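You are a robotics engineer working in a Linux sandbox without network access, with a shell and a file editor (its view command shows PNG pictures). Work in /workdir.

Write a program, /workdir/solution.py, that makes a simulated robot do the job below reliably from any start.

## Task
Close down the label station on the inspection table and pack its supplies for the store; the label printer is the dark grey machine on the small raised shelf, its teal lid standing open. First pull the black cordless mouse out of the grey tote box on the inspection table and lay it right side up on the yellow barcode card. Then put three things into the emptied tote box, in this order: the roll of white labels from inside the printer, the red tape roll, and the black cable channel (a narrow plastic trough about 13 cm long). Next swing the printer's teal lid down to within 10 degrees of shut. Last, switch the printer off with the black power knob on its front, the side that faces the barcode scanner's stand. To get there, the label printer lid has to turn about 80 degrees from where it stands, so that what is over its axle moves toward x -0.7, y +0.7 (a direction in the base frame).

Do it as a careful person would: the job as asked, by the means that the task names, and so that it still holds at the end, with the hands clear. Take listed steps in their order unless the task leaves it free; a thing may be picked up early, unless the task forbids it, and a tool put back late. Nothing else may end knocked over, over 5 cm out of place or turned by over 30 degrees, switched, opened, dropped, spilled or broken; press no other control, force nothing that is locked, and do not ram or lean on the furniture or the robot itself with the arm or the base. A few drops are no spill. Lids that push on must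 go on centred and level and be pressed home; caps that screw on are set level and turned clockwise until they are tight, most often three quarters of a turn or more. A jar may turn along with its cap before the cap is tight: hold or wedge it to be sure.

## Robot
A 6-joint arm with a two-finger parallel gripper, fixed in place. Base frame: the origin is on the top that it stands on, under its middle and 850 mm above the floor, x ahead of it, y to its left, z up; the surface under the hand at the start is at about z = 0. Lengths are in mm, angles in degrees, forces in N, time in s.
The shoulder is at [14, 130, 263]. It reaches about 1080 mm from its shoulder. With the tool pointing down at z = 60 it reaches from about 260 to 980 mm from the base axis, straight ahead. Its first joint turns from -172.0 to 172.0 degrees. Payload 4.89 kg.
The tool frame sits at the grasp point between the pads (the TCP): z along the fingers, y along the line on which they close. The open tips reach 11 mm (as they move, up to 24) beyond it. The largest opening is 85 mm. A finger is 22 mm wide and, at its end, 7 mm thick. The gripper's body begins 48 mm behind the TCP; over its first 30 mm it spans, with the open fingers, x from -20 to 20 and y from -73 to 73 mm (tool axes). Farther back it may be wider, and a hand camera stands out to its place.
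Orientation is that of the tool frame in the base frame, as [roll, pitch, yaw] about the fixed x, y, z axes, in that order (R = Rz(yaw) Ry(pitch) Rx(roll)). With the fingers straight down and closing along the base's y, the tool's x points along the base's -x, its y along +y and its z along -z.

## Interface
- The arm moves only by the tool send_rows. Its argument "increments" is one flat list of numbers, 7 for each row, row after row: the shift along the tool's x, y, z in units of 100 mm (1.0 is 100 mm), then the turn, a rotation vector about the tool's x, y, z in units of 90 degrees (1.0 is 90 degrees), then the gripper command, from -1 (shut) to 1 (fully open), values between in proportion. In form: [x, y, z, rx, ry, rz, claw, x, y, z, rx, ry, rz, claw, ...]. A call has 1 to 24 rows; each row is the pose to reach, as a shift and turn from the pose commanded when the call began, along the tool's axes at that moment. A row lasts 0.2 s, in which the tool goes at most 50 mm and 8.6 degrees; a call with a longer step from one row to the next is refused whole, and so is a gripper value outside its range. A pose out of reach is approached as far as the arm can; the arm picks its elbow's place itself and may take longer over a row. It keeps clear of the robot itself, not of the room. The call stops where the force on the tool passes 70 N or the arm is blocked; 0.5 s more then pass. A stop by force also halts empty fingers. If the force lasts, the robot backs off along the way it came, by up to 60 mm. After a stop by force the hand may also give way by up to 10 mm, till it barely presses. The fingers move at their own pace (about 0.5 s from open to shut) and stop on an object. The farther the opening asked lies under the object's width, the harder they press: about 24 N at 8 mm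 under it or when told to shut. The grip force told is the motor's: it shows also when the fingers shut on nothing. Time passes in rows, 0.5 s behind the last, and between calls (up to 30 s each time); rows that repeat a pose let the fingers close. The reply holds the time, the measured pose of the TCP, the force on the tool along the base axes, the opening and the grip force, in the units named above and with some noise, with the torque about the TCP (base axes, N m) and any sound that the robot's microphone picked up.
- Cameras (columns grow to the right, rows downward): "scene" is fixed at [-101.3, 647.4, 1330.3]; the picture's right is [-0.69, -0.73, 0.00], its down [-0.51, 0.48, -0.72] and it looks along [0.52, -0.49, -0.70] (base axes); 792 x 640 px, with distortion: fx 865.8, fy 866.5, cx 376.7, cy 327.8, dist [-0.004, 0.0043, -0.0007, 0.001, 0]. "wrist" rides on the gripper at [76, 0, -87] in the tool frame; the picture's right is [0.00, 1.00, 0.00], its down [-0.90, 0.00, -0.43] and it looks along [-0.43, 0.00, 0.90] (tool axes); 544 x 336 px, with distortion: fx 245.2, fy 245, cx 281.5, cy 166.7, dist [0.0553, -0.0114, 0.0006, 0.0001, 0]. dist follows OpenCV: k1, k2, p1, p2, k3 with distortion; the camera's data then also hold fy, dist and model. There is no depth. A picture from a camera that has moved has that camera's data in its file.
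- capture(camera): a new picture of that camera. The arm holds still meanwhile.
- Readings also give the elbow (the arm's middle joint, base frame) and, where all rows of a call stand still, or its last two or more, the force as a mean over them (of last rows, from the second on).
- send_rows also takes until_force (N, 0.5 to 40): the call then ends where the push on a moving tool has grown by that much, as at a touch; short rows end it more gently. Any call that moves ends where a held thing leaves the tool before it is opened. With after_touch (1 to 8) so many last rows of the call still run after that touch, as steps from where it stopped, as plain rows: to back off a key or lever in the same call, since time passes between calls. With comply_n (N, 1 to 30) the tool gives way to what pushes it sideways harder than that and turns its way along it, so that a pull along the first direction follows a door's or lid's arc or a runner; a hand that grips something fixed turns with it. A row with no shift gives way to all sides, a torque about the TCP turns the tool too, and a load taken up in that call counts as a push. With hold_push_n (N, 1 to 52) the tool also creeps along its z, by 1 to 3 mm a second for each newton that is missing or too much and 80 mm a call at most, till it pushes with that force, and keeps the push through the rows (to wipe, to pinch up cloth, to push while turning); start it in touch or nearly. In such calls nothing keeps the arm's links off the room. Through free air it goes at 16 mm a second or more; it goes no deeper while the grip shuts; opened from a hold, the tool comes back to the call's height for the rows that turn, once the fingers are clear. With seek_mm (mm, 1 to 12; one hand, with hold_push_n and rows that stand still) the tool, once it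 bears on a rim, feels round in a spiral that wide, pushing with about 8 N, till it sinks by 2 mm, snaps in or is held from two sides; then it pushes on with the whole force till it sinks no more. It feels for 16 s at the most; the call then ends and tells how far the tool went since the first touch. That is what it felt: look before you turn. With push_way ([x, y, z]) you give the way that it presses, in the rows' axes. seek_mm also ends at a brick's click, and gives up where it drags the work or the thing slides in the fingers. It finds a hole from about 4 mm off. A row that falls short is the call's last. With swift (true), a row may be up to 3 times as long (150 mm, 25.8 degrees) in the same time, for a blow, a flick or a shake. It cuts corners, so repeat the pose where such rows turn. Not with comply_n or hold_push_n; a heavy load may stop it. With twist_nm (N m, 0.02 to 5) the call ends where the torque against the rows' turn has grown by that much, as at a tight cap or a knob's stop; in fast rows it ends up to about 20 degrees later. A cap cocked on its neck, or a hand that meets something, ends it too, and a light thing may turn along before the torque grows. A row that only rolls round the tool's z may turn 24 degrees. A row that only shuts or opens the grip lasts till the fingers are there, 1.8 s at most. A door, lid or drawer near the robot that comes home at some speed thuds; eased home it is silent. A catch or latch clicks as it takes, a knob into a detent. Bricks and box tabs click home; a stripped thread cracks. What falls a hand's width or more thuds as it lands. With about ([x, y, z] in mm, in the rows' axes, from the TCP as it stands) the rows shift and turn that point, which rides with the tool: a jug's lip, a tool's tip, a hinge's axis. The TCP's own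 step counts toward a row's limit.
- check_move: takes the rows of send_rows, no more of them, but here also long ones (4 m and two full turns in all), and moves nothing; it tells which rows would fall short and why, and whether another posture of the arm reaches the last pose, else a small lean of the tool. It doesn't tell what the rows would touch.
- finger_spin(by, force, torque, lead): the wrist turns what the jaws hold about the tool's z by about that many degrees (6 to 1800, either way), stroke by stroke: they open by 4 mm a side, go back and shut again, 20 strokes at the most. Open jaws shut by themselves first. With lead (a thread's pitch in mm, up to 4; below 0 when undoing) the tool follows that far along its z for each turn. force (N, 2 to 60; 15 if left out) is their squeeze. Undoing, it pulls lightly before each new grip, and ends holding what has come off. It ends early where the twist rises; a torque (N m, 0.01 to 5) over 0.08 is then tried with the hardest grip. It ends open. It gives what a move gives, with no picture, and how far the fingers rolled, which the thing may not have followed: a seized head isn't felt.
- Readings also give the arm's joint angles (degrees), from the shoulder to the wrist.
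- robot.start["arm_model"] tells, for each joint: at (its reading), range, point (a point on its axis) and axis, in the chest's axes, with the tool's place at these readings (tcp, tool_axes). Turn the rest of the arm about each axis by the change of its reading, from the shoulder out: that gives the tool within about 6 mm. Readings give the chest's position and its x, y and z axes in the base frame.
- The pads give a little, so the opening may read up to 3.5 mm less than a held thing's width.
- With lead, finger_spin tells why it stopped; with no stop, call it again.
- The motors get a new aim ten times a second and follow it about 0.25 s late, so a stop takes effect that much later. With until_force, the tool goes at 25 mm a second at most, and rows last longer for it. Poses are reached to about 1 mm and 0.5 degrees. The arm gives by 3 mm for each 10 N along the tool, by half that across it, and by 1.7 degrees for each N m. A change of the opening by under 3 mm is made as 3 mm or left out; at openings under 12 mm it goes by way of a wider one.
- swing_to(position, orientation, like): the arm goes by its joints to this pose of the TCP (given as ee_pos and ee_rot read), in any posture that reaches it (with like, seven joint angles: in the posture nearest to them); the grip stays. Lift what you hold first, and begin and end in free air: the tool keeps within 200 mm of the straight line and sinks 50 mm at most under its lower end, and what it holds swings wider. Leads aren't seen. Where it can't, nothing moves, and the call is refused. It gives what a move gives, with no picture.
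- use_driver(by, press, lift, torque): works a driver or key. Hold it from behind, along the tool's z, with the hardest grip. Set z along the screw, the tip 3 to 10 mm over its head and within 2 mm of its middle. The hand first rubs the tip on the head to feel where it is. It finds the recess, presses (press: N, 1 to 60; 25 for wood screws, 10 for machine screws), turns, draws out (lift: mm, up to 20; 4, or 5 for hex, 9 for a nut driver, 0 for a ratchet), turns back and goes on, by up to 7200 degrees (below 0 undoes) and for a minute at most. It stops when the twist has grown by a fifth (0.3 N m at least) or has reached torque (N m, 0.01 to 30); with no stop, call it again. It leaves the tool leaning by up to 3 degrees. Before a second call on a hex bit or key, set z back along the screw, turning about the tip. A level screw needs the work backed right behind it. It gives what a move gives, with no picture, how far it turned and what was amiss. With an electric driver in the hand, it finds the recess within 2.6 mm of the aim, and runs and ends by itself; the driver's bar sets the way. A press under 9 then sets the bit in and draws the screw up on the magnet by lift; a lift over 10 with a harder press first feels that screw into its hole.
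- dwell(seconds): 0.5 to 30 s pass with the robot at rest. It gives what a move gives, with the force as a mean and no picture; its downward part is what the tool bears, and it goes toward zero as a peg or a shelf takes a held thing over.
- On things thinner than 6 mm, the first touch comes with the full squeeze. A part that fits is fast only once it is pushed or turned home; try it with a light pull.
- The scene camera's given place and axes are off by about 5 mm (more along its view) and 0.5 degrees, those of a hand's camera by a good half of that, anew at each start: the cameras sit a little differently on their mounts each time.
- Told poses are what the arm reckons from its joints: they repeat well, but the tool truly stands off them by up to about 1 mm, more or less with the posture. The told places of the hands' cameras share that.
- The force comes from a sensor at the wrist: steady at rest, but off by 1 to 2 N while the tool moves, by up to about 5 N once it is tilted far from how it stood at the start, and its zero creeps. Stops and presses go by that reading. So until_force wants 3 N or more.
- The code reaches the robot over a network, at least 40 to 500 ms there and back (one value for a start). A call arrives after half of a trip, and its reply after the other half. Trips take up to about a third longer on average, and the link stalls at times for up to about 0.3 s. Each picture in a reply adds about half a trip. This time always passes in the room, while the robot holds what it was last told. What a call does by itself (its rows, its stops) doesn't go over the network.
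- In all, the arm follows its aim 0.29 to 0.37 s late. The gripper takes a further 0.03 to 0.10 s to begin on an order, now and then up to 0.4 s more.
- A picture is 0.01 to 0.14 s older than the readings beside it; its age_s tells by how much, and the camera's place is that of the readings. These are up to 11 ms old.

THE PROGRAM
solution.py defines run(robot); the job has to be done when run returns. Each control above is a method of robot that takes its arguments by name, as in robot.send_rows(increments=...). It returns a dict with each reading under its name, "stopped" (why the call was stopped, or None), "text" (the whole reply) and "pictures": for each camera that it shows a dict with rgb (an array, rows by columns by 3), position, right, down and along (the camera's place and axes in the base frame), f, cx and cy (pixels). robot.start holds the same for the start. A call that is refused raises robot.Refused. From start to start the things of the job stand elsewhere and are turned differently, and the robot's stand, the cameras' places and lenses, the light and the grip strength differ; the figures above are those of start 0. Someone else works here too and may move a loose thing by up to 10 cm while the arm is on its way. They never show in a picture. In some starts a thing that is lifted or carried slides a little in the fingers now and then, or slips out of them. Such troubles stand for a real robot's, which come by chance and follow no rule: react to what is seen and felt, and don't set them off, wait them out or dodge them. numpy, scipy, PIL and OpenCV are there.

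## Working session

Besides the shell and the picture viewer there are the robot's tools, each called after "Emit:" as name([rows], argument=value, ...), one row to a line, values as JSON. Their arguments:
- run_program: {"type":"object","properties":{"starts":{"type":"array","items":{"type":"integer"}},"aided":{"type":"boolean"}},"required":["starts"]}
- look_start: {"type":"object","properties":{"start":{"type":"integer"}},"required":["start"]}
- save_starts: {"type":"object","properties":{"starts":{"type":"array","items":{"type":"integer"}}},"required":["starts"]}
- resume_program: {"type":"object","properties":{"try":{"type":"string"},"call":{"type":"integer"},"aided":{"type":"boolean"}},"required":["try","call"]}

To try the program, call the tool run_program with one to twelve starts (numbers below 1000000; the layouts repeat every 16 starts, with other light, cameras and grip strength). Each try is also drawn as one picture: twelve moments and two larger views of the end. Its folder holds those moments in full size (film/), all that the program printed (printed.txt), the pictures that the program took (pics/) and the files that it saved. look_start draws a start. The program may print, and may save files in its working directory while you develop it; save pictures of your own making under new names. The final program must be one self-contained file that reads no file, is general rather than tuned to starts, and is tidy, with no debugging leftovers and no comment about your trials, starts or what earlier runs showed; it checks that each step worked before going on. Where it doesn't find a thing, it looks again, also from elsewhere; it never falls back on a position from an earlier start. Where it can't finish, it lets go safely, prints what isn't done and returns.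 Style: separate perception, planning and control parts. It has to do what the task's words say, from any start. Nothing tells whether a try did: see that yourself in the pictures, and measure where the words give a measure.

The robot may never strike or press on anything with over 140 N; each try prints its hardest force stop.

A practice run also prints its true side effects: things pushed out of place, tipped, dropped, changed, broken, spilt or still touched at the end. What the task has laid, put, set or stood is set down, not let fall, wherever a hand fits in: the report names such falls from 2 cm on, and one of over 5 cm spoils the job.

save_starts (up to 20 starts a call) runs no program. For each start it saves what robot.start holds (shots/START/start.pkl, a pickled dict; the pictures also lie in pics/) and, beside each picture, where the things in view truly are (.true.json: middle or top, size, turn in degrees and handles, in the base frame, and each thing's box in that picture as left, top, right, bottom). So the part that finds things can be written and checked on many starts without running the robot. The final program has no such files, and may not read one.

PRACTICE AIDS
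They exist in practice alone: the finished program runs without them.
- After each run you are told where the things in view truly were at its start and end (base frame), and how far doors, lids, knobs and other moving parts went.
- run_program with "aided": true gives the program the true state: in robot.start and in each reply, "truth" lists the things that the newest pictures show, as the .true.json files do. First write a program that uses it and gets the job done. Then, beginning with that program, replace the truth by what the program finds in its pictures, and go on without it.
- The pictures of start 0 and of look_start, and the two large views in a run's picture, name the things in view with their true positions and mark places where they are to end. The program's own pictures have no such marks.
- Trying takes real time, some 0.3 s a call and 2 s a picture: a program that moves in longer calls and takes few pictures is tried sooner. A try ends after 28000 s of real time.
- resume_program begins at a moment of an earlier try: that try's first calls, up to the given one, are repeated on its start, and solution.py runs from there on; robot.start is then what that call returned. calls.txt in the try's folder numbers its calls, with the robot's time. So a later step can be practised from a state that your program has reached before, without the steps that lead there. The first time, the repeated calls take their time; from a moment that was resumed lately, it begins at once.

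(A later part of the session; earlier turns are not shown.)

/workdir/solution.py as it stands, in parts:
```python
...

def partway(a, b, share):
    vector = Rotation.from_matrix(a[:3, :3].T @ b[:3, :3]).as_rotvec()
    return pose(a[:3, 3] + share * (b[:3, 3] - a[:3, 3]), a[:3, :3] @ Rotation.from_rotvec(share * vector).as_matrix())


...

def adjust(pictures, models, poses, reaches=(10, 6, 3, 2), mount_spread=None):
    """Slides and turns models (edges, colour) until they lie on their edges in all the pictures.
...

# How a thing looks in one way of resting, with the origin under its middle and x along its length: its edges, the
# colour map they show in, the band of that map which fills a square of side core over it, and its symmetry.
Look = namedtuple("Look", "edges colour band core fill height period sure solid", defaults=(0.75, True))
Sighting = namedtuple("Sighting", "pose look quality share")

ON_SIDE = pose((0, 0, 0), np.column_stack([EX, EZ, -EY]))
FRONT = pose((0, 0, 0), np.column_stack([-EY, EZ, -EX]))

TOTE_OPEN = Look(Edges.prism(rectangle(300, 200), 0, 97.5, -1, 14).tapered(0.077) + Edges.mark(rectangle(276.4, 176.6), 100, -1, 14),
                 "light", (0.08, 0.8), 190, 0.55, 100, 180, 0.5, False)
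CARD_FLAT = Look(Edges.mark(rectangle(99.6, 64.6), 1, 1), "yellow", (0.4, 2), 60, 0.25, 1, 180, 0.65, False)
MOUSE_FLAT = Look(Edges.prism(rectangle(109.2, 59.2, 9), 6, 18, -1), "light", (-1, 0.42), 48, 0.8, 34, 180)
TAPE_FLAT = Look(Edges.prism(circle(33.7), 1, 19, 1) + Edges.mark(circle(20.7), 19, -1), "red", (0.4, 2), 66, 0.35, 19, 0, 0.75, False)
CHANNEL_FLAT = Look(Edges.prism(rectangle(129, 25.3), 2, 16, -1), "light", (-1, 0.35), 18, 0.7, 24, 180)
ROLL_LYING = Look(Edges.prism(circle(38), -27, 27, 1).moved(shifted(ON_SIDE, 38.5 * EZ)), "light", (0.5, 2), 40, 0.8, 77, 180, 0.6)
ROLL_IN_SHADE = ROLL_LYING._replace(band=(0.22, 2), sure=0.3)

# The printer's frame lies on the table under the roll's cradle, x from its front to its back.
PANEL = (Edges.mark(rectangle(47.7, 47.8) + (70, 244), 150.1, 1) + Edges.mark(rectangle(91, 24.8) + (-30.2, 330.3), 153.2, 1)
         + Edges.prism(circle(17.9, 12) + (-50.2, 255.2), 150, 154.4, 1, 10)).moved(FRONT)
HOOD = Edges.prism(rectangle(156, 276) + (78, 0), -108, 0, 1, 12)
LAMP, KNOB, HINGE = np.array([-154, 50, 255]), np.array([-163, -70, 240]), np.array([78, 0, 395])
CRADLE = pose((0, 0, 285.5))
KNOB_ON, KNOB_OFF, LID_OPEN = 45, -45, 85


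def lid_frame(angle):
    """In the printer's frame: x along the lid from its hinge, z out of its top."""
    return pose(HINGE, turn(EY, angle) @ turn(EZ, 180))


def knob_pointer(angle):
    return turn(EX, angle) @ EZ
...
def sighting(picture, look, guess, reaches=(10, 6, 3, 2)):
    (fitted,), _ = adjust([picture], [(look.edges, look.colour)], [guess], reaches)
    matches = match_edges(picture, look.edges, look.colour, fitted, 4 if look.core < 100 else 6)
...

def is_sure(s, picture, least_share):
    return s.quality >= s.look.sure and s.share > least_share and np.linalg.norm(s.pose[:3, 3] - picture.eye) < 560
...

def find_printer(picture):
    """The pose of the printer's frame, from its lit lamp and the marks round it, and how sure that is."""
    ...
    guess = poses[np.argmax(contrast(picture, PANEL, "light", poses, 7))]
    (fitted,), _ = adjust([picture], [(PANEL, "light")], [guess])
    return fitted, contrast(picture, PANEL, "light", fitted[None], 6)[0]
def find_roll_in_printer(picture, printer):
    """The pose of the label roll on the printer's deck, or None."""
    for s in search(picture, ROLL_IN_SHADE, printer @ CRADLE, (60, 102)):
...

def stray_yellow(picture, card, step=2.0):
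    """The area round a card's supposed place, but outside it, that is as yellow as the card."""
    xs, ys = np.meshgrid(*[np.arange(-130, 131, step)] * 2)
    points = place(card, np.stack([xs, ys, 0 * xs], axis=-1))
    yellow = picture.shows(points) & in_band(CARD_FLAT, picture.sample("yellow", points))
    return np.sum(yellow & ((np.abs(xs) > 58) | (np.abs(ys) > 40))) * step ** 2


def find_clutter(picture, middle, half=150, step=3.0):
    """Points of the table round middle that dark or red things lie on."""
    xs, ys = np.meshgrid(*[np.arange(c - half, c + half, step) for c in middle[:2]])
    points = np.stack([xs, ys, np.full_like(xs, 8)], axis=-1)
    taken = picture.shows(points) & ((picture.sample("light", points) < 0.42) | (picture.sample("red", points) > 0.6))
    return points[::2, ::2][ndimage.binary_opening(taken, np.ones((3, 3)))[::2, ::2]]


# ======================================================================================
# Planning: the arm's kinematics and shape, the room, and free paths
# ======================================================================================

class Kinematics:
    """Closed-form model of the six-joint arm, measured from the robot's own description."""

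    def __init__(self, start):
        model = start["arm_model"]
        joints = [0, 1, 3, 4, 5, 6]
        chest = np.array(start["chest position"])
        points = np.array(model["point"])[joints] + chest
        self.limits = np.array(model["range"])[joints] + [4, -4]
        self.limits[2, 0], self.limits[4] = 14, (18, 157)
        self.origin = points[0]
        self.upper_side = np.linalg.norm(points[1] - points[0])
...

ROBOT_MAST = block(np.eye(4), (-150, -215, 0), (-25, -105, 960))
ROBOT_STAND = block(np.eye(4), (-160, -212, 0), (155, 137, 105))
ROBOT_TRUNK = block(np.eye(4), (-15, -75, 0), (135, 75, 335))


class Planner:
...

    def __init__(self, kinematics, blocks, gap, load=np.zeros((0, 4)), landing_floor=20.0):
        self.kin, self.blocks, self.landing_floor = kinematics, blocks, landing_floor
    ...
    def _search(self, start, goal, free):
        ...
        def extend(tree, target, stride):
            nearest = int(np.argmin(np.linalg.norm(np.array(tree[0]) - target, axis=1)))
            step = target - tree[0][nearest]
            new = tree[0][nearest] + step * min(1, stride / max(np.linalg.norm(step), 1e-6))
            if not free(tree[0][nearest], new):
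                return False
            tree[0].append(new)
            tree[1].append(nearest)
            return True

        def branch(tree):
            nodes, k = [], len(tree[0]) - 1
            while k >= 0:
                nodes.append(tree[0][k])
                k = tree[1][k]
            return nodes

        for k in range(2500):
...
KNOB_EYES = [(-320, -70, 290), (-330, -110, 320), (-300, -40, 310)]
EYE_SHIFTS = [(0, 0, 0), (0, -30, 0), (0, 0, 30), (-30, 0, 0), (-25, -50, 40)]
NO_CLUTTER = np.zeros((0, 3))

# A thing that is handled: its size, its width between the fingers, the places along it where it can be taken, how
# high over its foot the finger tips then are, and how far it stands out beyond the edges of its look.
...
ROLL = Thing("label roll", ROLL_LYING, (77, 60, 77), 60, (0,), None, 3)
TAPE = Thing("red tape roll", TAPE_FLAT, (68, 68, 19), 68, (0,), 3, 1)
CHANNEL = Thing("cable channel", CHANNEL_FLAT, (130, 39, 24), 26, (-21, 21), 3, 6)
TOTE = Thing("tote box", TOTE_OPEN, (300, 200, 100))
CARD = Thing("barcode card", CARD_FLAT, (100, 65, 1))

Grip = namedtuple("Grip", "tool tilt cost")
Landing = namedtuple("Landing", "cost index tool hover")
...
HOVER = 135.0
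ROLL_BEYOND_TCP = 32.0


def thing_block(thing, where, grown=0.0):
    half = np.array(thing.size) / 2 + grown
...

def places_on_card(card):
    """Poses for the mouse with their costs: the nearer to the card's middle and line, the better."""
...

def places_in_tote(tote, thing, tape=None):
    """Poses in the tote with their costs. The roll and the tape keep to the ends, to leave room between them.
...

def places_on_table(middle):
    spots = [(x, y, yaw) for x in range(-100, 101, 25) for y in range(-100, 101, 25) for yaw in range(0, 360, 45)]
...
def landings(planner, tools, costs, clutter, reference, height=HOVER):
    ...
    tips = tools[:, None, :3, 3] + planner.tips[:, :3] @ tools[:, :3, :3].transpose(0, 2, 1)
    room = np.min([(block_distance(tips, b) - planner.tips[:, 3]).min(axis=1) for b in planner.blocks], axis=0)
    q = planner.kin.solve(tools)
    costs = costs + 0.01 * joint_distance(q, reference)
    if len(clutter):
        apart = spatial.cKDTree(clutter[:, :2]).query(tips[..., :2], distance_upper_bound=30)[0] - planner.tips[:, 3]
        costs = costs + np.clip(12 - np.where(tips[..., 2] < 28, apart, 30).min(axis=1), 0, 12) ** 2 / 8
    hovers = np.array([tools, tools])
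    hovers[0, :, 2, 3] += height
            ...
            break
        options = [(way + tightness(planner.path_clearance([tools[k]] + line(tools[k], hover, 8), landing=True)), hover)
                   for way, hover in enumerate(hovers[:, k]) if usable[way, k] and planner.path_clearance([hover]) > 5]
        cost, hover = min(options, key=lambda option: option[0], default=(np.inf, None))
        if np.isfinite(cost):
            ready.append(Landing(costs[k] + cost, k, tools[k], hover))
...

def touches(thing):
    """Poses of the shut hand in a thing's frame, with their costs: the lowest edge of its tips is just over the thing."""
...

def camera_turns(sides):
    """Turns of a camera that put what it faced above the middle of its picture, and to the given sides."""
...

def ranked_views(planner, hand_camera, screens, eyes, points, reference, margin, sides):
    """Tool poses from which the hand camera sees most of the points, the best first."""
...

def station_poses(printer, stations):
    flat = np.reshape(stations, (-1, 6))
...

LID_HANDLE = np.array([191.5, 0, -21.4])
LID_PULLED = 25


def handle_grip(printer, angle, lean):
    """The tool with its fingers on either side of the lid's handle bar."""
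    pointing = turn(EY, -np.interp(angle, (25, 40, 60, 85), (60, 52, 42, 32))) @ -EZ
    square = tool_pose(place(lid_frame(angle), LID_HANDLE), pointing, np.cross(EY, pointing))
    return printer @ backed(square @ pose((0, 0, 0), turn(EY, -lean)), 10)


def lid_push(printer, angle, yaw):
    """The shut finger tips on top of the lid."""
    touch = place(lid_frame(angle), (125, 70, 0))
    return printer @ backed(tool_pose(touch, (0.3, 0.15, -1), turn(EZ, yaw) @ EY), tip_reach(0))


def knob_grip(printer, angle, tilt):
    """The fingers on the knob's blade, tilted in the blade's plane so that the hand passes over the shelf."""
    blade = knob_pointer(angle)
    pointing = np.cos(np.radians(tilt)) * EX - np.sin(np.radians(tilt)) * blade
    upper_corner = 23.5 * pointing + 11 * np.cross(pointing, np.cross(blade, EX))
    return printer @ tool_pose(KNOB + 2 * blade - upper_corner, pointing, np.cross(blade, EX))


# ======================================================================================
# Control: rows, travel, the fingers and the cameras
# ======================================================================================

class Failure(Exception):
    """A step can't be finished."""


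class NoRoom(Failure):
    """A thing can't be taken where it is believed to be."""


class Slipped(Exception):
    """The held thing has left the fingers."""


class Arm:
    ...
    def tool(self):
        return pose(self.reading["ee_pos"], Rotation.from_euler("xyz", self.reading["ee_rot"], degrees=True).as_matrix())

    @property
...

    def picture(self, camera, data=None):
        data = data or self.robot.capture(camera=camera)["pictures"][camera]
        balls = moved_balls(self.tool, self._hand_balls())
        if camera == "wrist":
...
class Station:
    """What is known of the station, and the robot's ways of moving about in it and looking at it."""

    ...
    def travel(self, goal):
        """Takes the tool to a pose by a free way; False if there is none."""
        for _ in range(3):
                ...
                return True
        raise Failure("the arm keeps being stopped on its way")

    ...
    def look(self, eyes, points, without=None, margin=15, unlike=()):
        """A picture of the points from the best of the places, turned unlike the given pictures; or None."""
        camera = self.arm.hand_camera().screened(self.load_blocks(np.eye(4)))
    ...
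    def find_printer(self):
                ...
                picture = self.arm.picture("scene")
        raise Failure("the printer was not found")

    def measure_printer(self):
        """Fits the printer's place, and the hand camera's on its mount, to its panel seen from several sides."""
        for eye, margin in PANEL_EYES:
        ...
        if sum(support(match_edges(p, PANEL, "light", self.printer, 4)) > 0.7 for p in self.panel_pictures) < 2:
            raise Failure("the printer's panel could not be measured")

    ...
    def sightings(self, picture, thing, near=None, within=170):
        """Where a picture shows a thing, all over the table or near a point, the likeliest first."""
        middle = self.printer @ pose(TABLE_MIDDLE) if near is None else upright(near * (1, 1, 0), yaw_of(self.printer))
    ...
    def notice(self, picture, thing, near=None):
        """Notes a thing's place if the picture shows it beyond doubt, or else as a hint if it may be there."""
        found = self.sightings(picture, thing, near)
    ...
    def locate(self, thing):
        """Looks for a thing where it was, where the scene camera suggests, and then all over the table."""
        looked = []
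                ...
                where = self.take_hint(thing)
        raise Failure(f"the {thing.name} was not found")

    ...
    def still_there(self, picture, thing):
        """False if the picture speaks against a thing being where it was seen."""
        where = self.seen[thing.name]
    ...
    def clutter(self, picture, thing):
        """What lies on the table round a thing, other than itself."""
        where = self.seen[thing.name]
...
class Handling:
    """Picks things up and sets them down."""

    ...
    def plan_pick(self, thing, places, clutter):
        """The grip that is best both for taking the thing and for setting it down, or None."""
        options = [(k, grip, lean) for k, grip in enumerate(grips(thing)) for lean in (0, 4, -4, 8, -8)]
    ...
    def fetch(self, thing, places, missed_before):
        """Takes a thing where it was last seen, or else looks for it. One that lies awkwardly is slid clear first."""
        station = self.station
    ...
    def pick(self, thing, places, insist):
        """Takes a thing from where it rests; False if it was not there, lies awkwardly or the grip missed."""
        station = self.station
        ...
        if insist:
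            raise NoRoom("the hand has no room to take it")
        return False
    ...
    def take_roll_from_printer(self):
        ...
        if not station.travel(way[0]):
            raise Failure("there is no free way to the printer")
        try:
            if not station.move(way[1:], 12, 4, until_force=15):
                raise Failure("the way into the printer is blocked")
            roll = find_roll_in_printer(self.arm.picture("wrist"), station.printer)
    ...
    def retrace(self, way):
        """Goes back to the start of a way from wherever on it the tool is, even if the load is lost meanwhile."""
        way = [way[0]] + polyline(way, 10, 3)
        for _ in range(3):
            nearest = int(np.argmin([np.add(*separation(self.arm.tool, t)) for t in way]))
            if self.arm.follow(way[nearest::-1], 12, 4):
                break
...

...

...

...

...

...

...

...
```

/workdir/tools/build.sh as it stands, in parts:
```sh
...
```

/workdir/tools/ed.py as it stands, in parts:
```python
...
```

View /workdir/view/a.png

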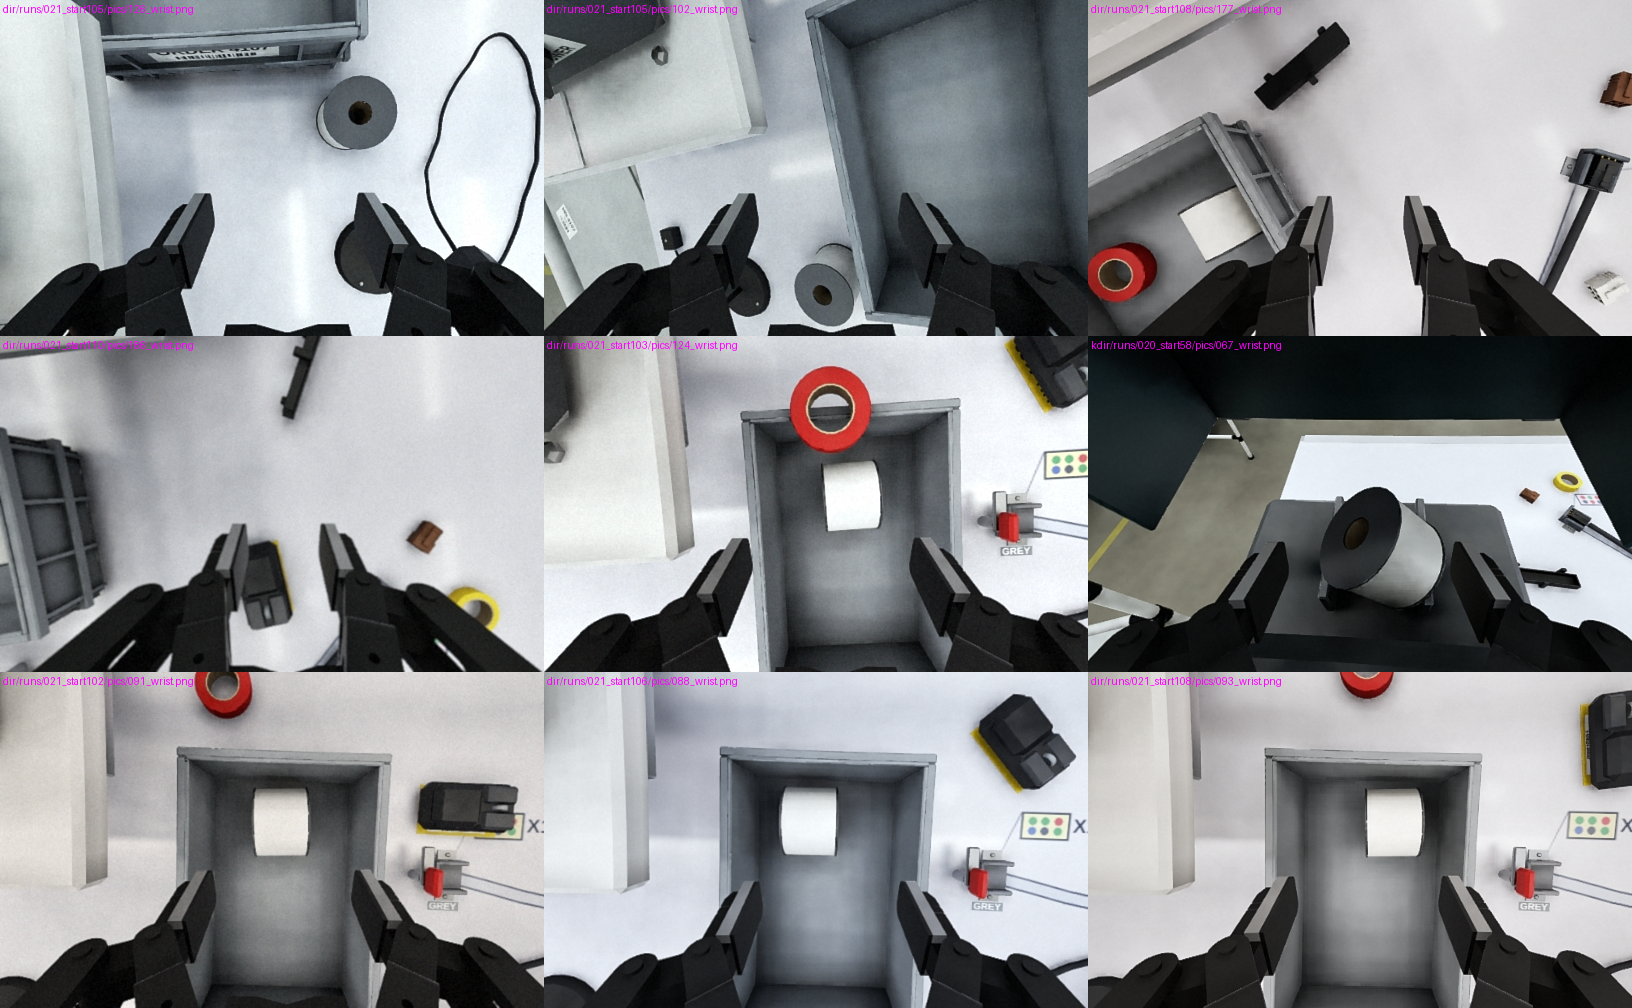

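```bash
cd /workdir; cp -r parts /tmp/parts_022; cat > /tmp/e.py <<'EOF'
import sys;sys.path.insert(0,'/workdir/tools')
from ed import *
# ---------------- planning
cut('d','# A thing that is handled: its size','Grip = namedtuple','''# A thing in one way of resting: its size, its width between the fingers, the places along it where it can be taken,
# how high over its foot the finger tips then are (None for a wheel, which is taken by its faces at any angle), how far
# it stands out beyond the edges of its look, and how deep the finger tips sink in to slide it (None if they mustn't).
Shape = namedtuple("Shape", "look size width offsets tip_height margin dip", defaults=(None,) * 5)
MOUSE = Shape(MOUSE_FLAT, (110, 60, 34), 60, (0, -12, 12), 4, 1.5, 0)
ROLL = Shape(ROLL_LYING, (77, 60, 77), 60, (0,), None, 3)
TAPE = Shape(TAPE_FLAT, (68, 68, 19), 68, (0,), 3, 1, 17)
CHANNEL = Shape(CHANNEL_FLAT, (130, 39, 24), 26, (-21, 21), 3, 6, 22)
TOTE = Shape(TOTE_OPEN, (300, 200, 100))
CARD = Shape(CARD_FLAT, (100, 65, 1))
FALLEN_ROLL = [ROLL._replace(look=ROLL_ON_WHITE), Shape(ROLL_ON_END, (77, 77, 60), 77, (0,), 32, 1)]
FALLEN_TAPE = [Shape(TAPE_ON_EDGE, (68, 19, 68), 19, (0,), None, 1)]
FALLEN_CHANNEL = [CHANNEL._replace(look=CHANNEL_UPTURNED, dip=0),
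                  Shape(CHANNEL_ON_SIDE, (130, 24, 39), 14, (-21, 21), 8, 6, 0)]

''')
sub('d','ROLL_BEYOND_TCP = 32.0\n','AXLE_BEYOND_TCP = 32.0\n')
cut('d','def thing_block','def places_on_card','''def shape_block(shape, where, grown=0.0):
    half = np.array(shape.size) / 2 + grown
    return block(where @ pose(shape.size[2] / 2 * EZ), -half, half, min(shape.size) / 5)


def outline_points(shape, where):
    return place(where, np.c_[rectangle(*shape.size[:2], min(shape.size[:2]) / 5), np.full(8, shape.size[2])])


def load_balls(shape, grip):
    points = shape.look.edges.thinned(48).point
    return np.c_[place(inverse(grip.tool), points), np.full(len(points), shape.margin)]


def opening_for(shape):
    return min(85, max(shape.width + 22, shape.size[1] + 10))


def release_opening(shape):
    return min(85, shape.width + 12)


def is_wheel(shape):
    return shape.tip_height is None


def grips(shape):
    """Tool poses in the thing's frame, with the fingers closing level across it."""
    found = []
    for yaw in range(0, 360, 180 if shape.look.period else 15):
        for tilt in (0, 10, -10, 20, -20, 32, -32, 45, -45, 58, -58):
            rotation = turn(EZ, yaw) @ turn(EY, tilt) @ DOWN
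            z = rotation[:, 2]
            for offset in shape.offsets:
                if is_wheel(shape):
                    tcp = shape.size[2] / 2 * EZ - AXLE_BEYOND_TCP * z
                else:
                    tip = offset * EX + (shape.tip_height + 11 * np.hypot(*z[:2])) * EZ + 8 * z * (1, 1, 0)
                    tcp = tip - tip_reach(shape.width) * z
                found.append(Grip(pose(tcp, rotation), tilt, 0.12 * abs(tilt) + 0.25 * abs(offset)))
    return found


def leant(shape, grip, lean):
    """A grip tipped sideways, for the wrist to pass an obstacle. The thing rolls square to the pads as they shut."""
    pivot = grip.tool[:3, 3] + (tip_reach(shape.width) - 5) * grip.tool[:3, 2]
    rolled = swung(pivot, np.cross(grip.tool[:3, 1], EZ), lean) @ grip.tool
    return shifted(rolled, shape.width / 2 * abs(np.sin(np.radians(lean))) * EZ)


''')
cut('d','def places_in_tote','def places_on_table','''def places_in_tote(tote, shape, wanted, tape=None):
    """Poses in the tote with their costs: the nearer to the wanted place along it, the better.

    Should there be no room on its floor, the tape, if its pose is given, serves as a shelf.
    """
    yaws = range(0, 360, 90 if is_wheel(shape) else 30)
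    spots = [(x, y, yaw) for x in range(-102, 103, 6) for y in range(-50, 51, 10) for yaw in yaws]
    poses = [tote @ upright((x, y, TOTE_FLOOR), yaw) for x, y, yaw in spots]
    costs = [(0.3 if abs(wanted) > 50 else 0.12) * abs(x - wanted) + 0.02 * abs(y) for x, y, _ in spots]
    if tape is not None:
        shelf = shifted(tape, (TAPE.size[2] + shape.margin + 6) * EZ)
        poses += [shelf @ upright((x, y, 0), yaw) for x, y in [(0, 0), *circle(9, 8)] for yaw in range(0, 360, 15)]
    return np.array(poses), np.r_[costs, [20.0] * (len(poses) - len(costs))]


''')
cut('d','def touches','def camera_turns','''def touches(shape):
    """Poses of the shut hand in a thing's frame, its tips' lowest edge just over the thing, with their costs."""
    poses, costs = [], []
    for tilt in (0, 12, 24, 34, 42, 48, 54, 60):
        for yaw, spin in product(range(0, 360, 15 if tilt else 360), range(0, 360, 30)):
            rotation = turn(EZ, yaw) @ turn(EY, tilt) @ DOWN @ turn(EZ, spin)
            edge = rotation @ np.r_[(11, 7) * np.clip(-3 * rotation[2, :2], -1, 1), tip_reach(0)]
            for offset in (0, 30, -30, 52, -52) if shape.size[0] > 120 else (0,):
                poses.append(pose((offset, 0, shape.size[2] + 6) - edge, rotation))
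                costs.append(0.05 * tilt + 0.03 * abs(offset))
    return np.array(poses), np.array(costs)


def freer_places(blocks, shape, where, clutter):
    """Level shifts along which a thing can slide to where the hand has more room over it, the best first."""
    shifts = np.array([np.r_[step, 0] for distance in (30, 55, 80, 105, 135) for step in circle(distance, 24)])
    edges = place(where, shape.look.edges.thinned(32).point)
    swept = edges + np.linspace(0.2, 1, 5)[:, None, None, None] * shifts[:, None]
    column = where[:3, 3] + shifts[:, None] + np.arange(60, 400, 40)[:, None] * EZ
    free = room_among(blocks, swept).min(axis=(0, 2))
    room = room_among(blocks, column).min(axis=1)
    costs = 0.15 * np.linalg.norm(shifts, axis=1) - np.minimum(room, 85) - 4 * np.minimum(free, 3)
    if len(clutter):
        costs += 25 * (spatial.cKDTree(clutter[:, :2]).query(swept[..., :2])[0].min(axis=(0, 2)) < 6)
    return shifts[np.argsort(costs)[:8]]


''')
sub('d','''    room = np.min([(block_distance(tips, b) - planner.tips[:, 3]).min(axis=1) for b in planner.blocks], axis=0)
''','''    room = (room_among(planner.blocks, tips) - planner.tips[:, 3]).min(axis=1)
''')
sub('d','''        apart = spatial.cKDTree(clutter[:, :2]).query(tips[..., :2], distance_upper_bound=30)[0] - planner.tips[:, 3]
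        costs = costs + np.clip(12 - np.where(tips[..., 2] < 28, apart, 30).min(axis=1), 0, 12) ** 2 / 8
''','''        apart = spatial.cKDTree(clutter[:, :2]).query(tips[..., :2], distance_upper_bound=30)[0] - planner.tips[:, 3]
        costs = costs + np.clip(12 - np.where(tips[..., 2] < 28, apart, 30).min(axis=1), 0, 12) ** 2 / 8
''')
sub('d','''        options = [(way + tightness(planner.path_clearance([tools[k]] + line(tools[k], hover, 8), landing=True)), hover)
                   for way, hover in enumerate(hovers[:, k]) if usable[way, k] and planner.path_clearance([hover]) > 5]
        cost, hover = min(options, key=lambda option: option[0], default=(np.inf, None))
''','''        options = [(n + tightness(planner.path_clearance([tools[k], *line(tools[k], hover, 8)], landing=True)), hover)
                   for n, hover in enumerate(hovers[:, k]) if usable[n, k] and planner.path_clearance([hover]) > 5]
        cost, hover = min(options, key=lambda option: option[0], default=(np.inf, None))
''')
sub('c','''ROBOT_MAST = block''','''def room_among(blocks, points):
    return np.min([block_distance(points, obstacle) for obstacle in blocks], axis=0)


ROBOT_MAST = block''')
cut('d','def station_poses','LID_HANDLE =','''def station_poses(frame, stations):
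    flat = np.reshape(stations, (-1, 6))
    poses = np.tile(np.eye(4), (len(flat), 1, 1))
    poses[:, :3, :3] = Rotation.from_euler("xyz", flat[:, 3:] * (1, -1, 1) + (180, 0, 0), degrees=True).as_matrix()
    poses[:, :3, 3] = flat[:, :3]
    return (frame @ poses).reshape(np.shape(stations)[:-1] + (4, 4))


def stations_of(poses):
    angles = Rotation.from_matrix(poses[:, :3, :3]).as_euler("xyz", degrees=True)
    return np.c_[poses[:, :3, 3], wrap(angles - (180, 0, 0)) * (1, -1, 1)]


def way_to_roll(kinematics, blocks, printer, roll):
    """Tool poses from the window between the printer's head and its lid to a grip on the roll, or None.

    Two stations and the grip's angles are varied at random, round after round, toward the widest clearance.
    """
    axle, window = inverse(printer) @ roll @ pose(ROLL.size[2] / 2 * EZ), WAY_TO_WINDOW[-1]
    axle = axle @ upright((0, 0, 0), 180 * (axle[0, 0] < 0))
    blocks = [b for b in blocks if block_distance(place(printer, window[:3]), b) < 260]
    hand = Planner(kinematics, blocks + [shape_block(ROLL, roll, -3)], opening_for(ROLL))
    rims = Edges.prism(circle(38), -29, 29, 1, 16).moved(shifted(ON_SIDE, AXLE_BEYOND_TCP * EZ)).point

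    def ways(choices):
        pointed = station_poses(np.eye(4), np.c_[np.zeros((len(choices), 3)), choices[:, 12:]])
        own = stations_of(pointed @ pose(-AXLE_BEYOND_TCP * EZ))
        near, grip = (stations_of(station_poses(axle, s)) for s in (own + choices[:, 6:12], own))
        corners = [window + 0 * grip, (window + grip) / 2 + choices[:, :6], near, grip]
        stations = [a + s * (b - a) for a, b in zip(corners, corners[1:]) for s in np.arange(1, 6) / 5]
        return station_poses(printer, np.stack(stations, axis=1))

    def clearances(poses):
        points = poses[..., None, :3, 3] + rims @ np.swapaxes(poses[..., :3, :3], -1, -2)
        free = hand.clearance(kinematics.solve(poses)).reshape(poses.shape[:-2])
        return free, room_among(blocks, points).min(axis=-1)

    usual = np.array([7, 0, -2, 0, 3, 0, -3, 0, 12, 0, 6, 0, 0, 30, 0], float)
    scale = np.array([8, 8, 8, 4, 6, 4, 6, 4, 5, 3, 5, 3, 3, 8, 3], float)
    mean, spread, random = usual, scale, np.random.default_rng(0)
    for _ in range(14):
        choices = mean + spread * random.standard_normal((60, 15))
        free, free_load = clearances(ways(choices))
        costs = (np.logaddexp.reduce(-np.c_[free, free_load + 6] / 2.5, axis=1)
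                 + np.square((choices - usual) / scale) @ np.r_[[0.01] * 12, 0.1, 0.01, 0.1])
        best = choices[np.argsort(costs)[:10]]
        mean, spread = best.mean(axis=0), 0.6 * spread + 0.4 * best.std(axis=0)
    way = ways(mean[None])[0]
    free, free_load = clearances(way)
    return list(way) if free.min() > 0 and free_load.min() > min(free_load[-1], 0) - 4 else None


''')
# ---------------- looks
cut('z','# How a thing looks in one way','# The printer\'s frame lies','''# How a thing looks in one way of resting, with the origin under its middle and x along its length: its edges, the
# colour map they show in, the band of that map that covers at least the share fill of a square of side core over it,
# its height and symmetry, the quality that puts a sighting beyond doubt, and whether the band reaches all its edges.
Look = namedtuple("Look", "edges colour band core fill height period sure solid", defaults=(0.75, True))
Sighting = namedtuple("Sighting", "pose look quality share")

ON_SIDE = pose((0, 0, 0), np.column_stack([EX, EZ, -EY]))
FRONT = pose((0, 0, 0), np.column_stack([-EY, EZ, -EX]))

TOTE_WALLS = Edges.prism(rectangle(300, 200), 0, 97.5, -1, 14).tapered(0.077)
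TOTE_OPEN = Look(TOTE_WALLS + Edges.mark(rectangle(276.4, 176.6), 100, -1, 14),
                 "light", (0.08, 0.8), 190, 0.55, 100, 180, 0.5, False)
CARD_FLAT = Look(Edges.mark(rectangle(99.6, 64.6), 1, 1), "yellow", (0.4, 2), 60, 0.25, 1, 180, 0.65, False)
MOUSE_FLAT = Look(Edges.prism(rectangle(109.2, 59.2, 9), 6, 18, -1), "light", (-1, 0.42), 48, 0.8, 34, 180)

TAPE_FLAT = Look(Edges.prism(circle(33.7), 1, 19, 1) + Edges.mark(circle(20.7), 19, -1),
                 "red", (0.4, 2), 66, 0.35, 19, 0, 0.75, False)
TAPE_ON_EDGE = Look(Edges.prism(circle(33.7), -9, 9, 1).moved(shifted(ON_SIDE, 34 * EZ)),
                    "red", (0.4, 2), 36, 0.35, 68, 180)

CHANNEL_FLAT = Look(Edges.prism(rectangle(129, 25.3), 2, 16, -1), "light", (-1, 0.35), 18, 0.7, 24, 180)
CHANNEL_UPTURNED = CHANNEL_FLAT._replace(edges=CHANNEL_FLAT.edges.moved(pose(8 * EZ)))
CHANNEL_ON_SIDE = Look(Edges.prism(rectangle(129, 14), 6.5, 32.5, -1), "light", (-1, 0.35), 12, 0.7, 39, 180)

ROLL_LYING = Look(Edges.prism(circle(38), -27, 27, 1).moved(shifted(ON_SIDE, 38.5 * EZ)),
                  "light", (0.5, 2), 40, 0.8, 77, 180, 0.6)
ROLL_IN_SHADE = ROLL_LYING._replace(band=(0.22, 2), sure=0.3)
ROLL_ON_WHITE = ROLL_LYING._replace(sure=0.61)
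ROLL_ON_END = Look(Edges.mark(circle(38.5), 60, -1) + Edges.mark(circle(12), 60, -1),
                   "light", (-1, 0.65), 48, 0.6, 100, 0, 0.75, False)

''')
EOF
python /tmp/e.py
cat > parts/f_task.py <<'EOF'
# ======================================================================================
# Control: the job
# ======================================================================================

class Thing:
    """A loose thing: its usual shape, the shapes it may have after a fall, and what is known of where it is."""

    def __init__(self, name, shape, fallen_shapes=()):
        self.name, self.shape, self.all_shapes = name, shape, [shape, *fallen_shapes]
        self.pose = self.hint = None
        self.has_fallen = False

    @property
    def position(self):
        return self.pose[:3, 3]

    @property
    def likely_shapes(self):
        return self.all_shapes if self.has_fallen else [self.shape]

    def take_hint(self):
        hint, self.hint = self.hint, None
        return hint


class Station:
    """What is known of the station, and the robot's ways of moving about in it and looking at it."""

    def __init__(self, robot):
        self.arm = Arm(robot)
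        self.printer, self.lid = None, LID_OPEN
        self.panel_pictures = []
        self.tote, self.card = Thing("tote box", TOTE), Thing("barcode card", CARD)
        self.mouse, self.roll = Thing("mouse", MOUSE), Thing("label roll", ROLL, FALLEN_ROLL)
        self.tape = Thing("red tape roll", TAPE, FALLEN_TAPE)
        self.channel = Thing("cable channel", CHANNEL, FALLEN_CHANNEL)
        self.held = self.grip = None

    # ---- what is in the way

    def resting_things(self):
        return [thing for thing in (self.mouse, self.roll, self.tape, self.channel) if thing.pose is not None]

    def blocks(self, without=None):
        blocks = station_blocks(self.printer) + lid_blocks(self.printer, self.lid)
        if self.tote.pose is not None and without is not self.tote:
            blocks += tote_blocks(self.tote.pose)
        return blocks + [shape_block(thing.shape, thing.pose) for thing in self.resting_things() if thing is not without]

    def load_blocks(self, tool):
        return [shape_block(self.held.shape, tool @ inverse(self.grip.tool), 6)] if self.held else []

    def screens(self, without=None):
        return self.blocks(without) + [ROBOT_MAST, ROBOT_STAND] + self.load_blocks(self.arm.tool)

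    def planner(self):
        load = load_balls(self.held.shape, self.grip) if self.held else NO_LOAD
        return Planner(self.arm.kin, self.blocks(), self.arm.gap, load)

    def in_tote(self, point):
        return self.tote.pose is not None and np.all(np.abs(place(inverse(self.tote.pose), point)[:2]) < TOTE_INSIDE)

    def shelf_for(self, thing):
        """The pose of the tape if it lies flat in the tote, so that the thing could rest on it; or None."""
        tape = self.tape
        usable = thing is self.channel and tape.pose is not None and tape.shape is TAPE and self.in_tote(tape.position)
        return tape.pose if usable else None

    def level_at(self, point):
        return upright(point * (1, 1, 0), yaw_of(self.printer))

    # ---- moving

    def check_load(self):
        if self.held and self.arm.gap < self.held.shape.width / 2:
            thing, self.held = self.held, None
            thing.hint, thing.has_fallen = self.level_at(self.arm.tool[:3, 3]), True
            self.arm.set_opening(release_opening(thing.shape))
            raise Slipped(thing.name)

    def move(self, poses, *steps, **guards):
        arrived = self.arm.follow(poses, *steps, **guards)
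        self.check_load()
        return arrived

    def travel(self, goal):
        """Takes the tool to a pose by a free way; False if there is none."""
        for _ in range(3):
            route = self.planner().route(self.arm.joints, self.arm.kin.solve(goal)[0])
            if route is None:
                return False
            arrived = self.arm.follow_joints(route, 0.6 if self.held else 0.9)
            self.check_load()
            if arrived:
                return True
        raise Failure("the arm keeps being stopped on its way")

    # ---- taking pictures

    def look(self, eyes, points, without=None, margin=15, unlike=()):
        """A picture of the points from the best of the places, turned unlike the given pictures; or None."""
        camera = self.arm.hand_camera().screened(self.load_blocks(np.eye(4)))
        sides = (-32, 0, 32) if self.held else (0,)
        views = ranked_views(self.planner(), camera, self.blocks(without), eyes, points, self.arm.joints, margin, sides)
        views.sort(key=lambda tool: any(tool[:3, 1] @ picture.pose[:3, 0] > 0.4 for picture in unlike))
        return self.arm.picture("wrist") if any(self.travel(tool) for tool in views[:6]) else None

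    def look_down(self, thing, where, distance):
        return self.look(eyes_over(where[:3, 3], distance), outline_points(thing.shape, where), thing)

    # ---- the printer

    def find_printer(self):
        picture = self.arm.first_picture("scene")
        home = self.arm.joints
        for swing in (-25, 20, -50, None):
            printer, sureness = find_printer(picture)
            if sureness < 0.5:
                printer, sureness = find_printer(self.arm.picture("wrist"))
            if sureness >= 0.5:
                self.printer = printer
                return
            if swing is not None:
                aside = home + (swing, -10, -5, 0, 0, 0)
                self.arm.follow(self.arm.kin.forward(np.linspace(self.arm.joints, aside, 12)), until_force=15)
                picture = self.arm.picture("scene")
        raise NotFound("the printer was not found")

    def measure_printer(self):
        """Fits the printer's place, and the hand camera's on its mount, to its panel seen from several sides."""
        for eye, margin in PANEL_EYES:
            points = place(self.printer, PANEL.thinned(16).point)
            picture = self.look(eyes_near(self.printer, eye), points, margin=margin, unlike=self.panel_pictures[-2:])
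            if picture and not self.panel_pictures:
                printer, sureness = find_printer(picture)
                self.printer = printer if sureness > 0.5 else self.printer
            if picture:
                self.refit_printer(picture)
            if len(self.panel_pictures) == 4:
                break
        if sum(support(match_edges(p, PANEL, "light", self.printer, 4)) > 0.7 for p in self.panel_pictures) < 2:
            raise Failure("the printer's panel could not be measured")

    def refit_printer(self, picture):
        self.panel_pictures.append(picture.screened([]))
        spread = (2.5, 0.3) if len(self.panel_pictures) > 1 else None
        self.printer, change = adjust(self.panel_pictures, PANEL, "light", self.printer, (12, 8, 5, 3, 2, 2), spread)
        self.arm.mount_error = self.arm.mount_error @ change

    # ---- the loose things

    def sightings(self, picture, thing, near=None):
        """Where a picture shows a thing, all over the table or near a point, the likeliest first."""
        area = (self.printer @ pose(TABLE_MIDDLE), TABLE_HALF) if near is None else (self.level_at(near), (170, 170))
        guesses = [] if thing.pose is None else [thing.pose]
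        picture.screened(self.screens(thing))
        found = [self.seated(picture, thing, s)
                 for shape in thing.likely_shapes for s in search(picture, shape.look, *area, guesses)]
        return sorted(found, key=likelihood, reverse=True)

    def seated(self, picture, thing, s):
        """A sighting in the tote is fitted anew at the height of its floor, or of the tape if it lies over that."""
        if thing is self.tote or not self.in_tote(s.pose[:3, 3]):
            return s
        shelf = self.shelf_for(thing)
        on_shelf = shelf is not None and np.linalg.norm(shelf[:2, 3] - s.pose[:2, 3]) < 32
        rise = TOTE_FLOOR + on_shelf * TAPE.size[2] - s.pose[2, 3]
        toward_eye = (picture.eye - s.pose[:3, 3]) / (picture.eye[2] - s.pose[2, 3])
        return sighting(picture, s.look, shifted(s.pose, rise * toward_eye), (4, 2))

    def notice(self, picture, thing, near=None):
        """Notes a thing's place if the picture shows it beyond doubt, or else as a hint if it may be there."""
        found = self.sightings(picture, thing, near)
        for s in found:
            if is_sure(s, picture, 0.45 if self.held and thing is self.tote else 0.65):
                before = yaw_of(self.printer if thing.pose is None else thing.pose)
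                turned = wrap(yaw_of(s.pose) - before, s.look.period) if s.look.period else 0
                thing.pose, thing.hint = upright(s.pose[:3, 3], before + turned), None
                thing.shape = next(shape for shape in thing.all_shapes if shape.look is s.look)
                return True
        if found and found[0].quality > found[0].look.sure - 0.1 and found[0].share > 0.2:
            thing.hint = found[0].pose
        return False

    def locate(self, thing):
        """Looks for a thing where it was, where the scene camera suggests, and then all over the table."""
        looked = []
        for where in self.places_to_look(thing):
            while where is not None and all(np.linalg.norm(where[:2, 3] - spot[:2]) > 40 for spot in looked):
                looked.append(where[:3, 3])
                picture = self.look_down(thing, where, 420 if thing is self.tote else 330)
                if picture and self.notice(picture, thing):
                    for other in (self.card, self.tape, self.channel):
                        if other.pose is None and other is not self.held:
                            self.notice(picture, other)
                    return picture
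                where = thing.take_hint()
        raise NotFound(f"the {thing.name} was not found")

    def places_to_look(self, thing):
        yield thing.pose
        yield thing.take_hint()
        for s in self.sightings(self.arm.picture("scene"), thing)[:2]:
            if s.quality > s.look.sure - 0.2 and s.share > 0.3:
                yield s.pose
        for spot in SURVEY_SPOTS:
            yield self.printer @ pose(spot)

    def locate_tote(self):
        """Measures the tote anew, and what is in it."""
        before, contents = self.tote.pose, [thing for thing in self.resting_things() if self.in_tote(thing.position)]
        picture = self.locate(self.tote)
        for thing in contents:
            if separation(before, self.tote.pose)[0] > 8:
                thing.pose = self.tote.pose @ inverse(before) @ thing.pose
        for thing in contents:
            self.notice(picture, thing, self.tote.position)
        return picture

    def locate_with_holder(self, thing):
        picture = self.locate(thing)
        if self.in_tote(thing.position):
            self.locate_tote()
        return picture

    def still_there(self, picture, thing):
        """False if the picture speaks against a thing being where it was seen."""
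        s = sighting(picture.screened(self.screens(thing)), thing.shape.look, thing.pose, (5, 3))
        distance, angle = separation(s.pose, thing.pose)
        return s.share < 0.15 or (s.quality > 0.44 and distance < 7 and angle < 5)

    def clutter(self, picture, thing):
        """What lies on the table round a thing, other than itself."""
        if self.in_tote(thing.position):
            return NO_CLUTTER
        points = find_clutter(picture.screened(self.screens(thing)), thing.position)
        own = [shape_block(thing.shape, thing.pose, 4)]
        return points[distance_to_blocks(picture.eye, unit(points - picture.eye), own) == np.inf]


class Handling:
    """Picks things up and sets them down."""

    ATTEMPTS = 8
    AWKWARD, NO_LANDING = 22.0, 500.0
    LONGEST_SLIDE = 35.0

    def __init__(self, station):
        self.station, self.arm = station, station.arm

    def bring(self, thing, target, places, is_placed):
        """Moves a thing onto or into a target, and looks that it is there."""
        station, trouble = self.station, "it kept being lost"
        in_printer = thing is station.roll
        for attempt in range(self.ATTEMPTS):
            try:
                if in_printer:
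                    in_printer = self.take_roll_from_printer()
                else:
                    self.fetch(thing, places, missed_before=attempt in (3, 5))
                if station.held:
                    in_printer = False
                    if self.deliver(target, places) and is_placed():
                        return
            except Slipped:
                continue
            except NoRoom as lack:
                trouble = lack
                if not in_printer and is_placed():
                    return
        raise Failure(f"the {thing.name} could not be brought to the {target.name} ({trouble})")

    # ---- picking up

    def fetch(self, thing, places, missed_before):
        """Takes a thing where it was last seen, or else looks for it. One that lies awkwardly is slid clear first."""
        station = self.station
        if thing.pose is not None and self.pick(thing, places, insist=False):
            return
        picture = station.locate_with_holder(thing)
        for _ in range(2):
            plan = self.plan_pick(thing, places, NO_CLUTTER)
            is_easy = plan and not plan.awkward and not missed_before
            if is_easy or not self.slide_out(thing, station.clutter(picture, thing)):
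                break
            picture, missed_before = station.locate_with_holder(thing), False
        self.pick(thing, places, insist=True)

    def pick(self, thing, places, insist):
        """Takes a thing from where it rests; False if it was not there, lies awkwardly or the grip missed."""
        station = self.station
        self.arm.set_opening(opening_for(thing.shape))
        plan = self.plan_pick(thing, places, NO_CLUTTER)
        if plan and plan.awkward and not insist:
            return False
        for _ in range(4):
            if not plan or not station.travel(plan.landing.hover):
                break
            picture, before = self.arm.picture("wrist"), thing.position
            if not station.still_there(picture, station.tote):
                station.locate_tote()
                return False
            if not (station.notice(picture, thing, before) or insist) or np.linalg.norm(thing.position - before) > 25:
                return False
            self.arm.set_opening(opening_for(thing.shape))
            plan = self.plan_pick(thing, places, station.clutter(picture, thing))
            if plan and np.all(np.less(separation(self.arm.tool, plan.landing.hover), (15, 8))):
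                break
        if plan and station.travel(plan.landing.hover):
            return self.take(thing, plan.grip, plan.landing)
        if insist:
            raise NoRoom("the hand has no room to take it")
        return False

    def plan_pick(self, thing, places, clutter):
        """The grip that is best both for taking the thing and for setting it down, or None."""
        shape, goals = thing.shape, places()
        options = [(k, grip, lean) for k, grip in enumerate(grips(shape)) for lean in (0, 4, -4, 8, -8)]
        planner = Planner(self.arm.kin, self.station.blocks(thing), opening_for(shape))
        tools = thing.pose @ np.array([leant(shape, grip, lean) for _, grip, lean in options])
        costs = np.array([grip.cost + 0.025 * shape.width * abs(lean) for _, grip, lean in options])
        best, least, later = None, np.inf, {}
        for landing in landings(planner, tools, costs, clutter, self.arm.joints):
            if landing.cost + min(later.values(), default=0) > least + 3:
                break
            number, grip, _ = options[landing.index]
            kind = number if shape.look.period else grip.tilt
            if kind not in later:
                onward = next(self.landings_for(thing, grip, goals, NO_CLUTTER), None)
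                later[kind] = onward.cost if onward else self.NO_LANDING
            if landing.cost + later[kind] < least:
                least = landing.cost + later[kind]
                best = Pick(grip, landing, landing.cost > self.AWKWARD or later[kind] == self.NO_LANDING)
        return best

    def take(self, thing, grip, landing):
        station = self.station
        if station.move([landing.tool], 6, until_force=8) and self.close_on(thing, grip):
            station.move([shifted(landing.tool, 4 * EZ), partway(landing.tool, landing.hover, 0.25)], 5)
            station.move([landing.hover], 15)
            return True
        self.arm.set_opening(opening_for(thing.shape))
        station.move([landing.hover], 10)
        return False

    def close_on(self, thing, grip):
        self.arm.set_opening(0)
        if not thing.shape.width - 7 < self.arm.gap < thing.shape.size[1] + 6:
            return False
        self.station.held, self.station.grip, thing.pose = thing, grip, None
        return True

    def slide_out(self, thing, clutter):
        """Draws a thing to a freer place with the shut finger tips; False if that can't be done."""
        station, shape = self.station, thing.shape
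        if shape.dip is None:
            return False
        planner = Planner(self.arm.kin, station.blocks(thing), 0, landing_floor=0)
        tools, costs = touches(shape)
        down = -(shape.dip + 6) * EZ
        shifts = freer_places(planner.blocks + [ROBOT_STAND], shape, thing.pose, clutter)
        self.arm.set_opening(0)
        for landing in islice(landings(planner, thing.pose @ tools, costs, NO_CLUTTER, self.arm.joints, 100), 60):
            for shift in shifts:
                way = [shifted(landing.tool, step) for step in (0, down, down + shift, shift)]
                way.append(shifted(landing.hover, shift))
                if planner.path_clearance(polyline(way, 10), landing=True) > 3 and station.travel(landing.hover):
                    self.draw(thing, landing, down, shift)
                    return True
        return False

    def draw(self, thing, landing, down, shift):
        station = self.station
        if station.move([landing.tool], 6, until_force=8):
            station.move([shifted(landing.tool, down - 10 * EZ)], 2, until_force=4)
            station.move([shifted(self.arm.tool, shift)], 6, hold_push_n=5, push_way=(-self.arm.tool[2, :3]).tolist())
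            drawn = (self.arm.tool[:3, 3] - landing.tool[:3, 3]) * (1, 1, 0)
            thing.pose = shifted(thing.pose, drawn)
            station.move([shifted(landing.tool, drawn), shifted(landing.hover, drawn)], 10)
        else:
            station.move([landing.hover], 10)

    def take_roll_from_printer(self):
        """Reaches in for the roll and comes out again, with it if the grip held; False if it is not in there."""
        station = self.station
        self.arm.set_opening(opening_for(ROLL))
        way = list(station_poses(station.printer, WAY_TO_WINDOW))
        if not station.travel(way[0]):
            raise Failure("there is no free way to the printer")
        try:
            if not station.move(way[1:], 12, 4, until_force=15):
                raise Failure("the way into the printer is blocked")
            roll = find_roll_in_printer(self.arm.picture("wrist"), station.printer)
            if roll is not None:
                descent = way_to_roll(self.arm.kin, station.blocks(), station.printer, roll)
                if descent is None:
                    raise NoRoom("the hand has no room to take it")
                way += descent
                if not (station.move(descent, 8, 3, until_force=10) and self.close_on(station.roll, grips(ROLL)[0])):
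                    self.arm.set_opening(opening_for(ROLL))
        finally:
            self.retrace(way)
        station.roll.has_fallen |= roll is None
        return roll is not None

    def retrace(self, way):
        """Goes back to the start of a way from wherever on it the tool is, even if the load is lost meanwhile."""
        way = [way[0]] + polyline(way, 10, 3)
        for _ in range(3):
            nearest = int(np.argmin([np.add(*separation(self.arm.tool, t)) for t in way]))
            if self.arm.follow(way[nearest::-1], 12, 4):
                break
        self.station.check_load()

    # ---- setting down

    def deliver(self, target, places):
        """Sets the load down on its target; or else aside, to be taken with a better grip."""
        station = self.station
        for attempt in range(3):
            clutter = station.clutter(station.locate(target), target) if target is station.card else NO_CLUTTER
            if attempt and target is station.tote:
                station.locate_tote()
            if self.set_down(places(), clutter, target):
                return True
        self.put_aside()
        return False

    def landings_for(self, thing, grip, places, clutter):
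        shape, (poses, costs) = thing.shape, places
        planner = Planner(self.arm.kin, self.station.blocks(thing), release_opening(shape), load_balls(shape, grip))
        return landings(planner, poses @ grip.tool, costs, clutter, self.arm.joints)

    def set_down(self, places, clutter, target=None):
        """Lowers the load till it rests, and lets go; False if there is no room or the target has moved."""
        station, thing = self.station, self.station.held
        choices = [g for g in grips(thing.shape) if abs(g.tilt) <= 20] if is_wheel(thing.shape) else [station.grip]
        options = [(landing, g) for g in choices for landing in islice(self.landings_for(thing, g, places, clutter), 3)]
        options.sort(key=lambda option: option[0].cost + option[1].cost)
        landing, grip = next((option for option in options if station.travel(option[0].hover)), (None, None))
        if landing is None or (target and not station.still_there(self.arm.picture("wrist"), target)):
            return False
        if station.move([shifted(landing.tool, 14 * EZ)], 6, until_force=8):
            station.move([shifted(landing.tool, -28 * EZ)], 2, until_force=5)
        if self.arm.tool[2, 3] - landing.tool[2, 3] > self.LONGEST_SLIDE:
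            station.move([landing.hover], 10)
            return False
        station.held, thing.pose = None, landing.tool @ inverse(grip.tool)
        self.arm.set_opening(max(release_opening(thing.shape), min(self.arm.gap + 10, 85)))
        station.move([shifted(self.arm.tool, 12 * EZ), partway(landing.tool, landing.hover, 0.4)], 6)
        station.move([landing.hover], 20)
        return True

    def put_aside(self):
        """Sets whatever is held down on the table nearby."""
        station = self.station
        for spot in SURVEY_SPOTS[:3]:
            middle = place(station.printer, spot)
            picture = station.look_down(station.card, station.level_at(middle), 330)
            clutter = find_clutter(picture.screened(station.screens()), middle, 200) if picture else NO_CLUTTER
            if self.set_down(places_on_table(middle), clutter):
                return
        raise Failure(f"there is no room to set the {station.held.name} down")


class Job:
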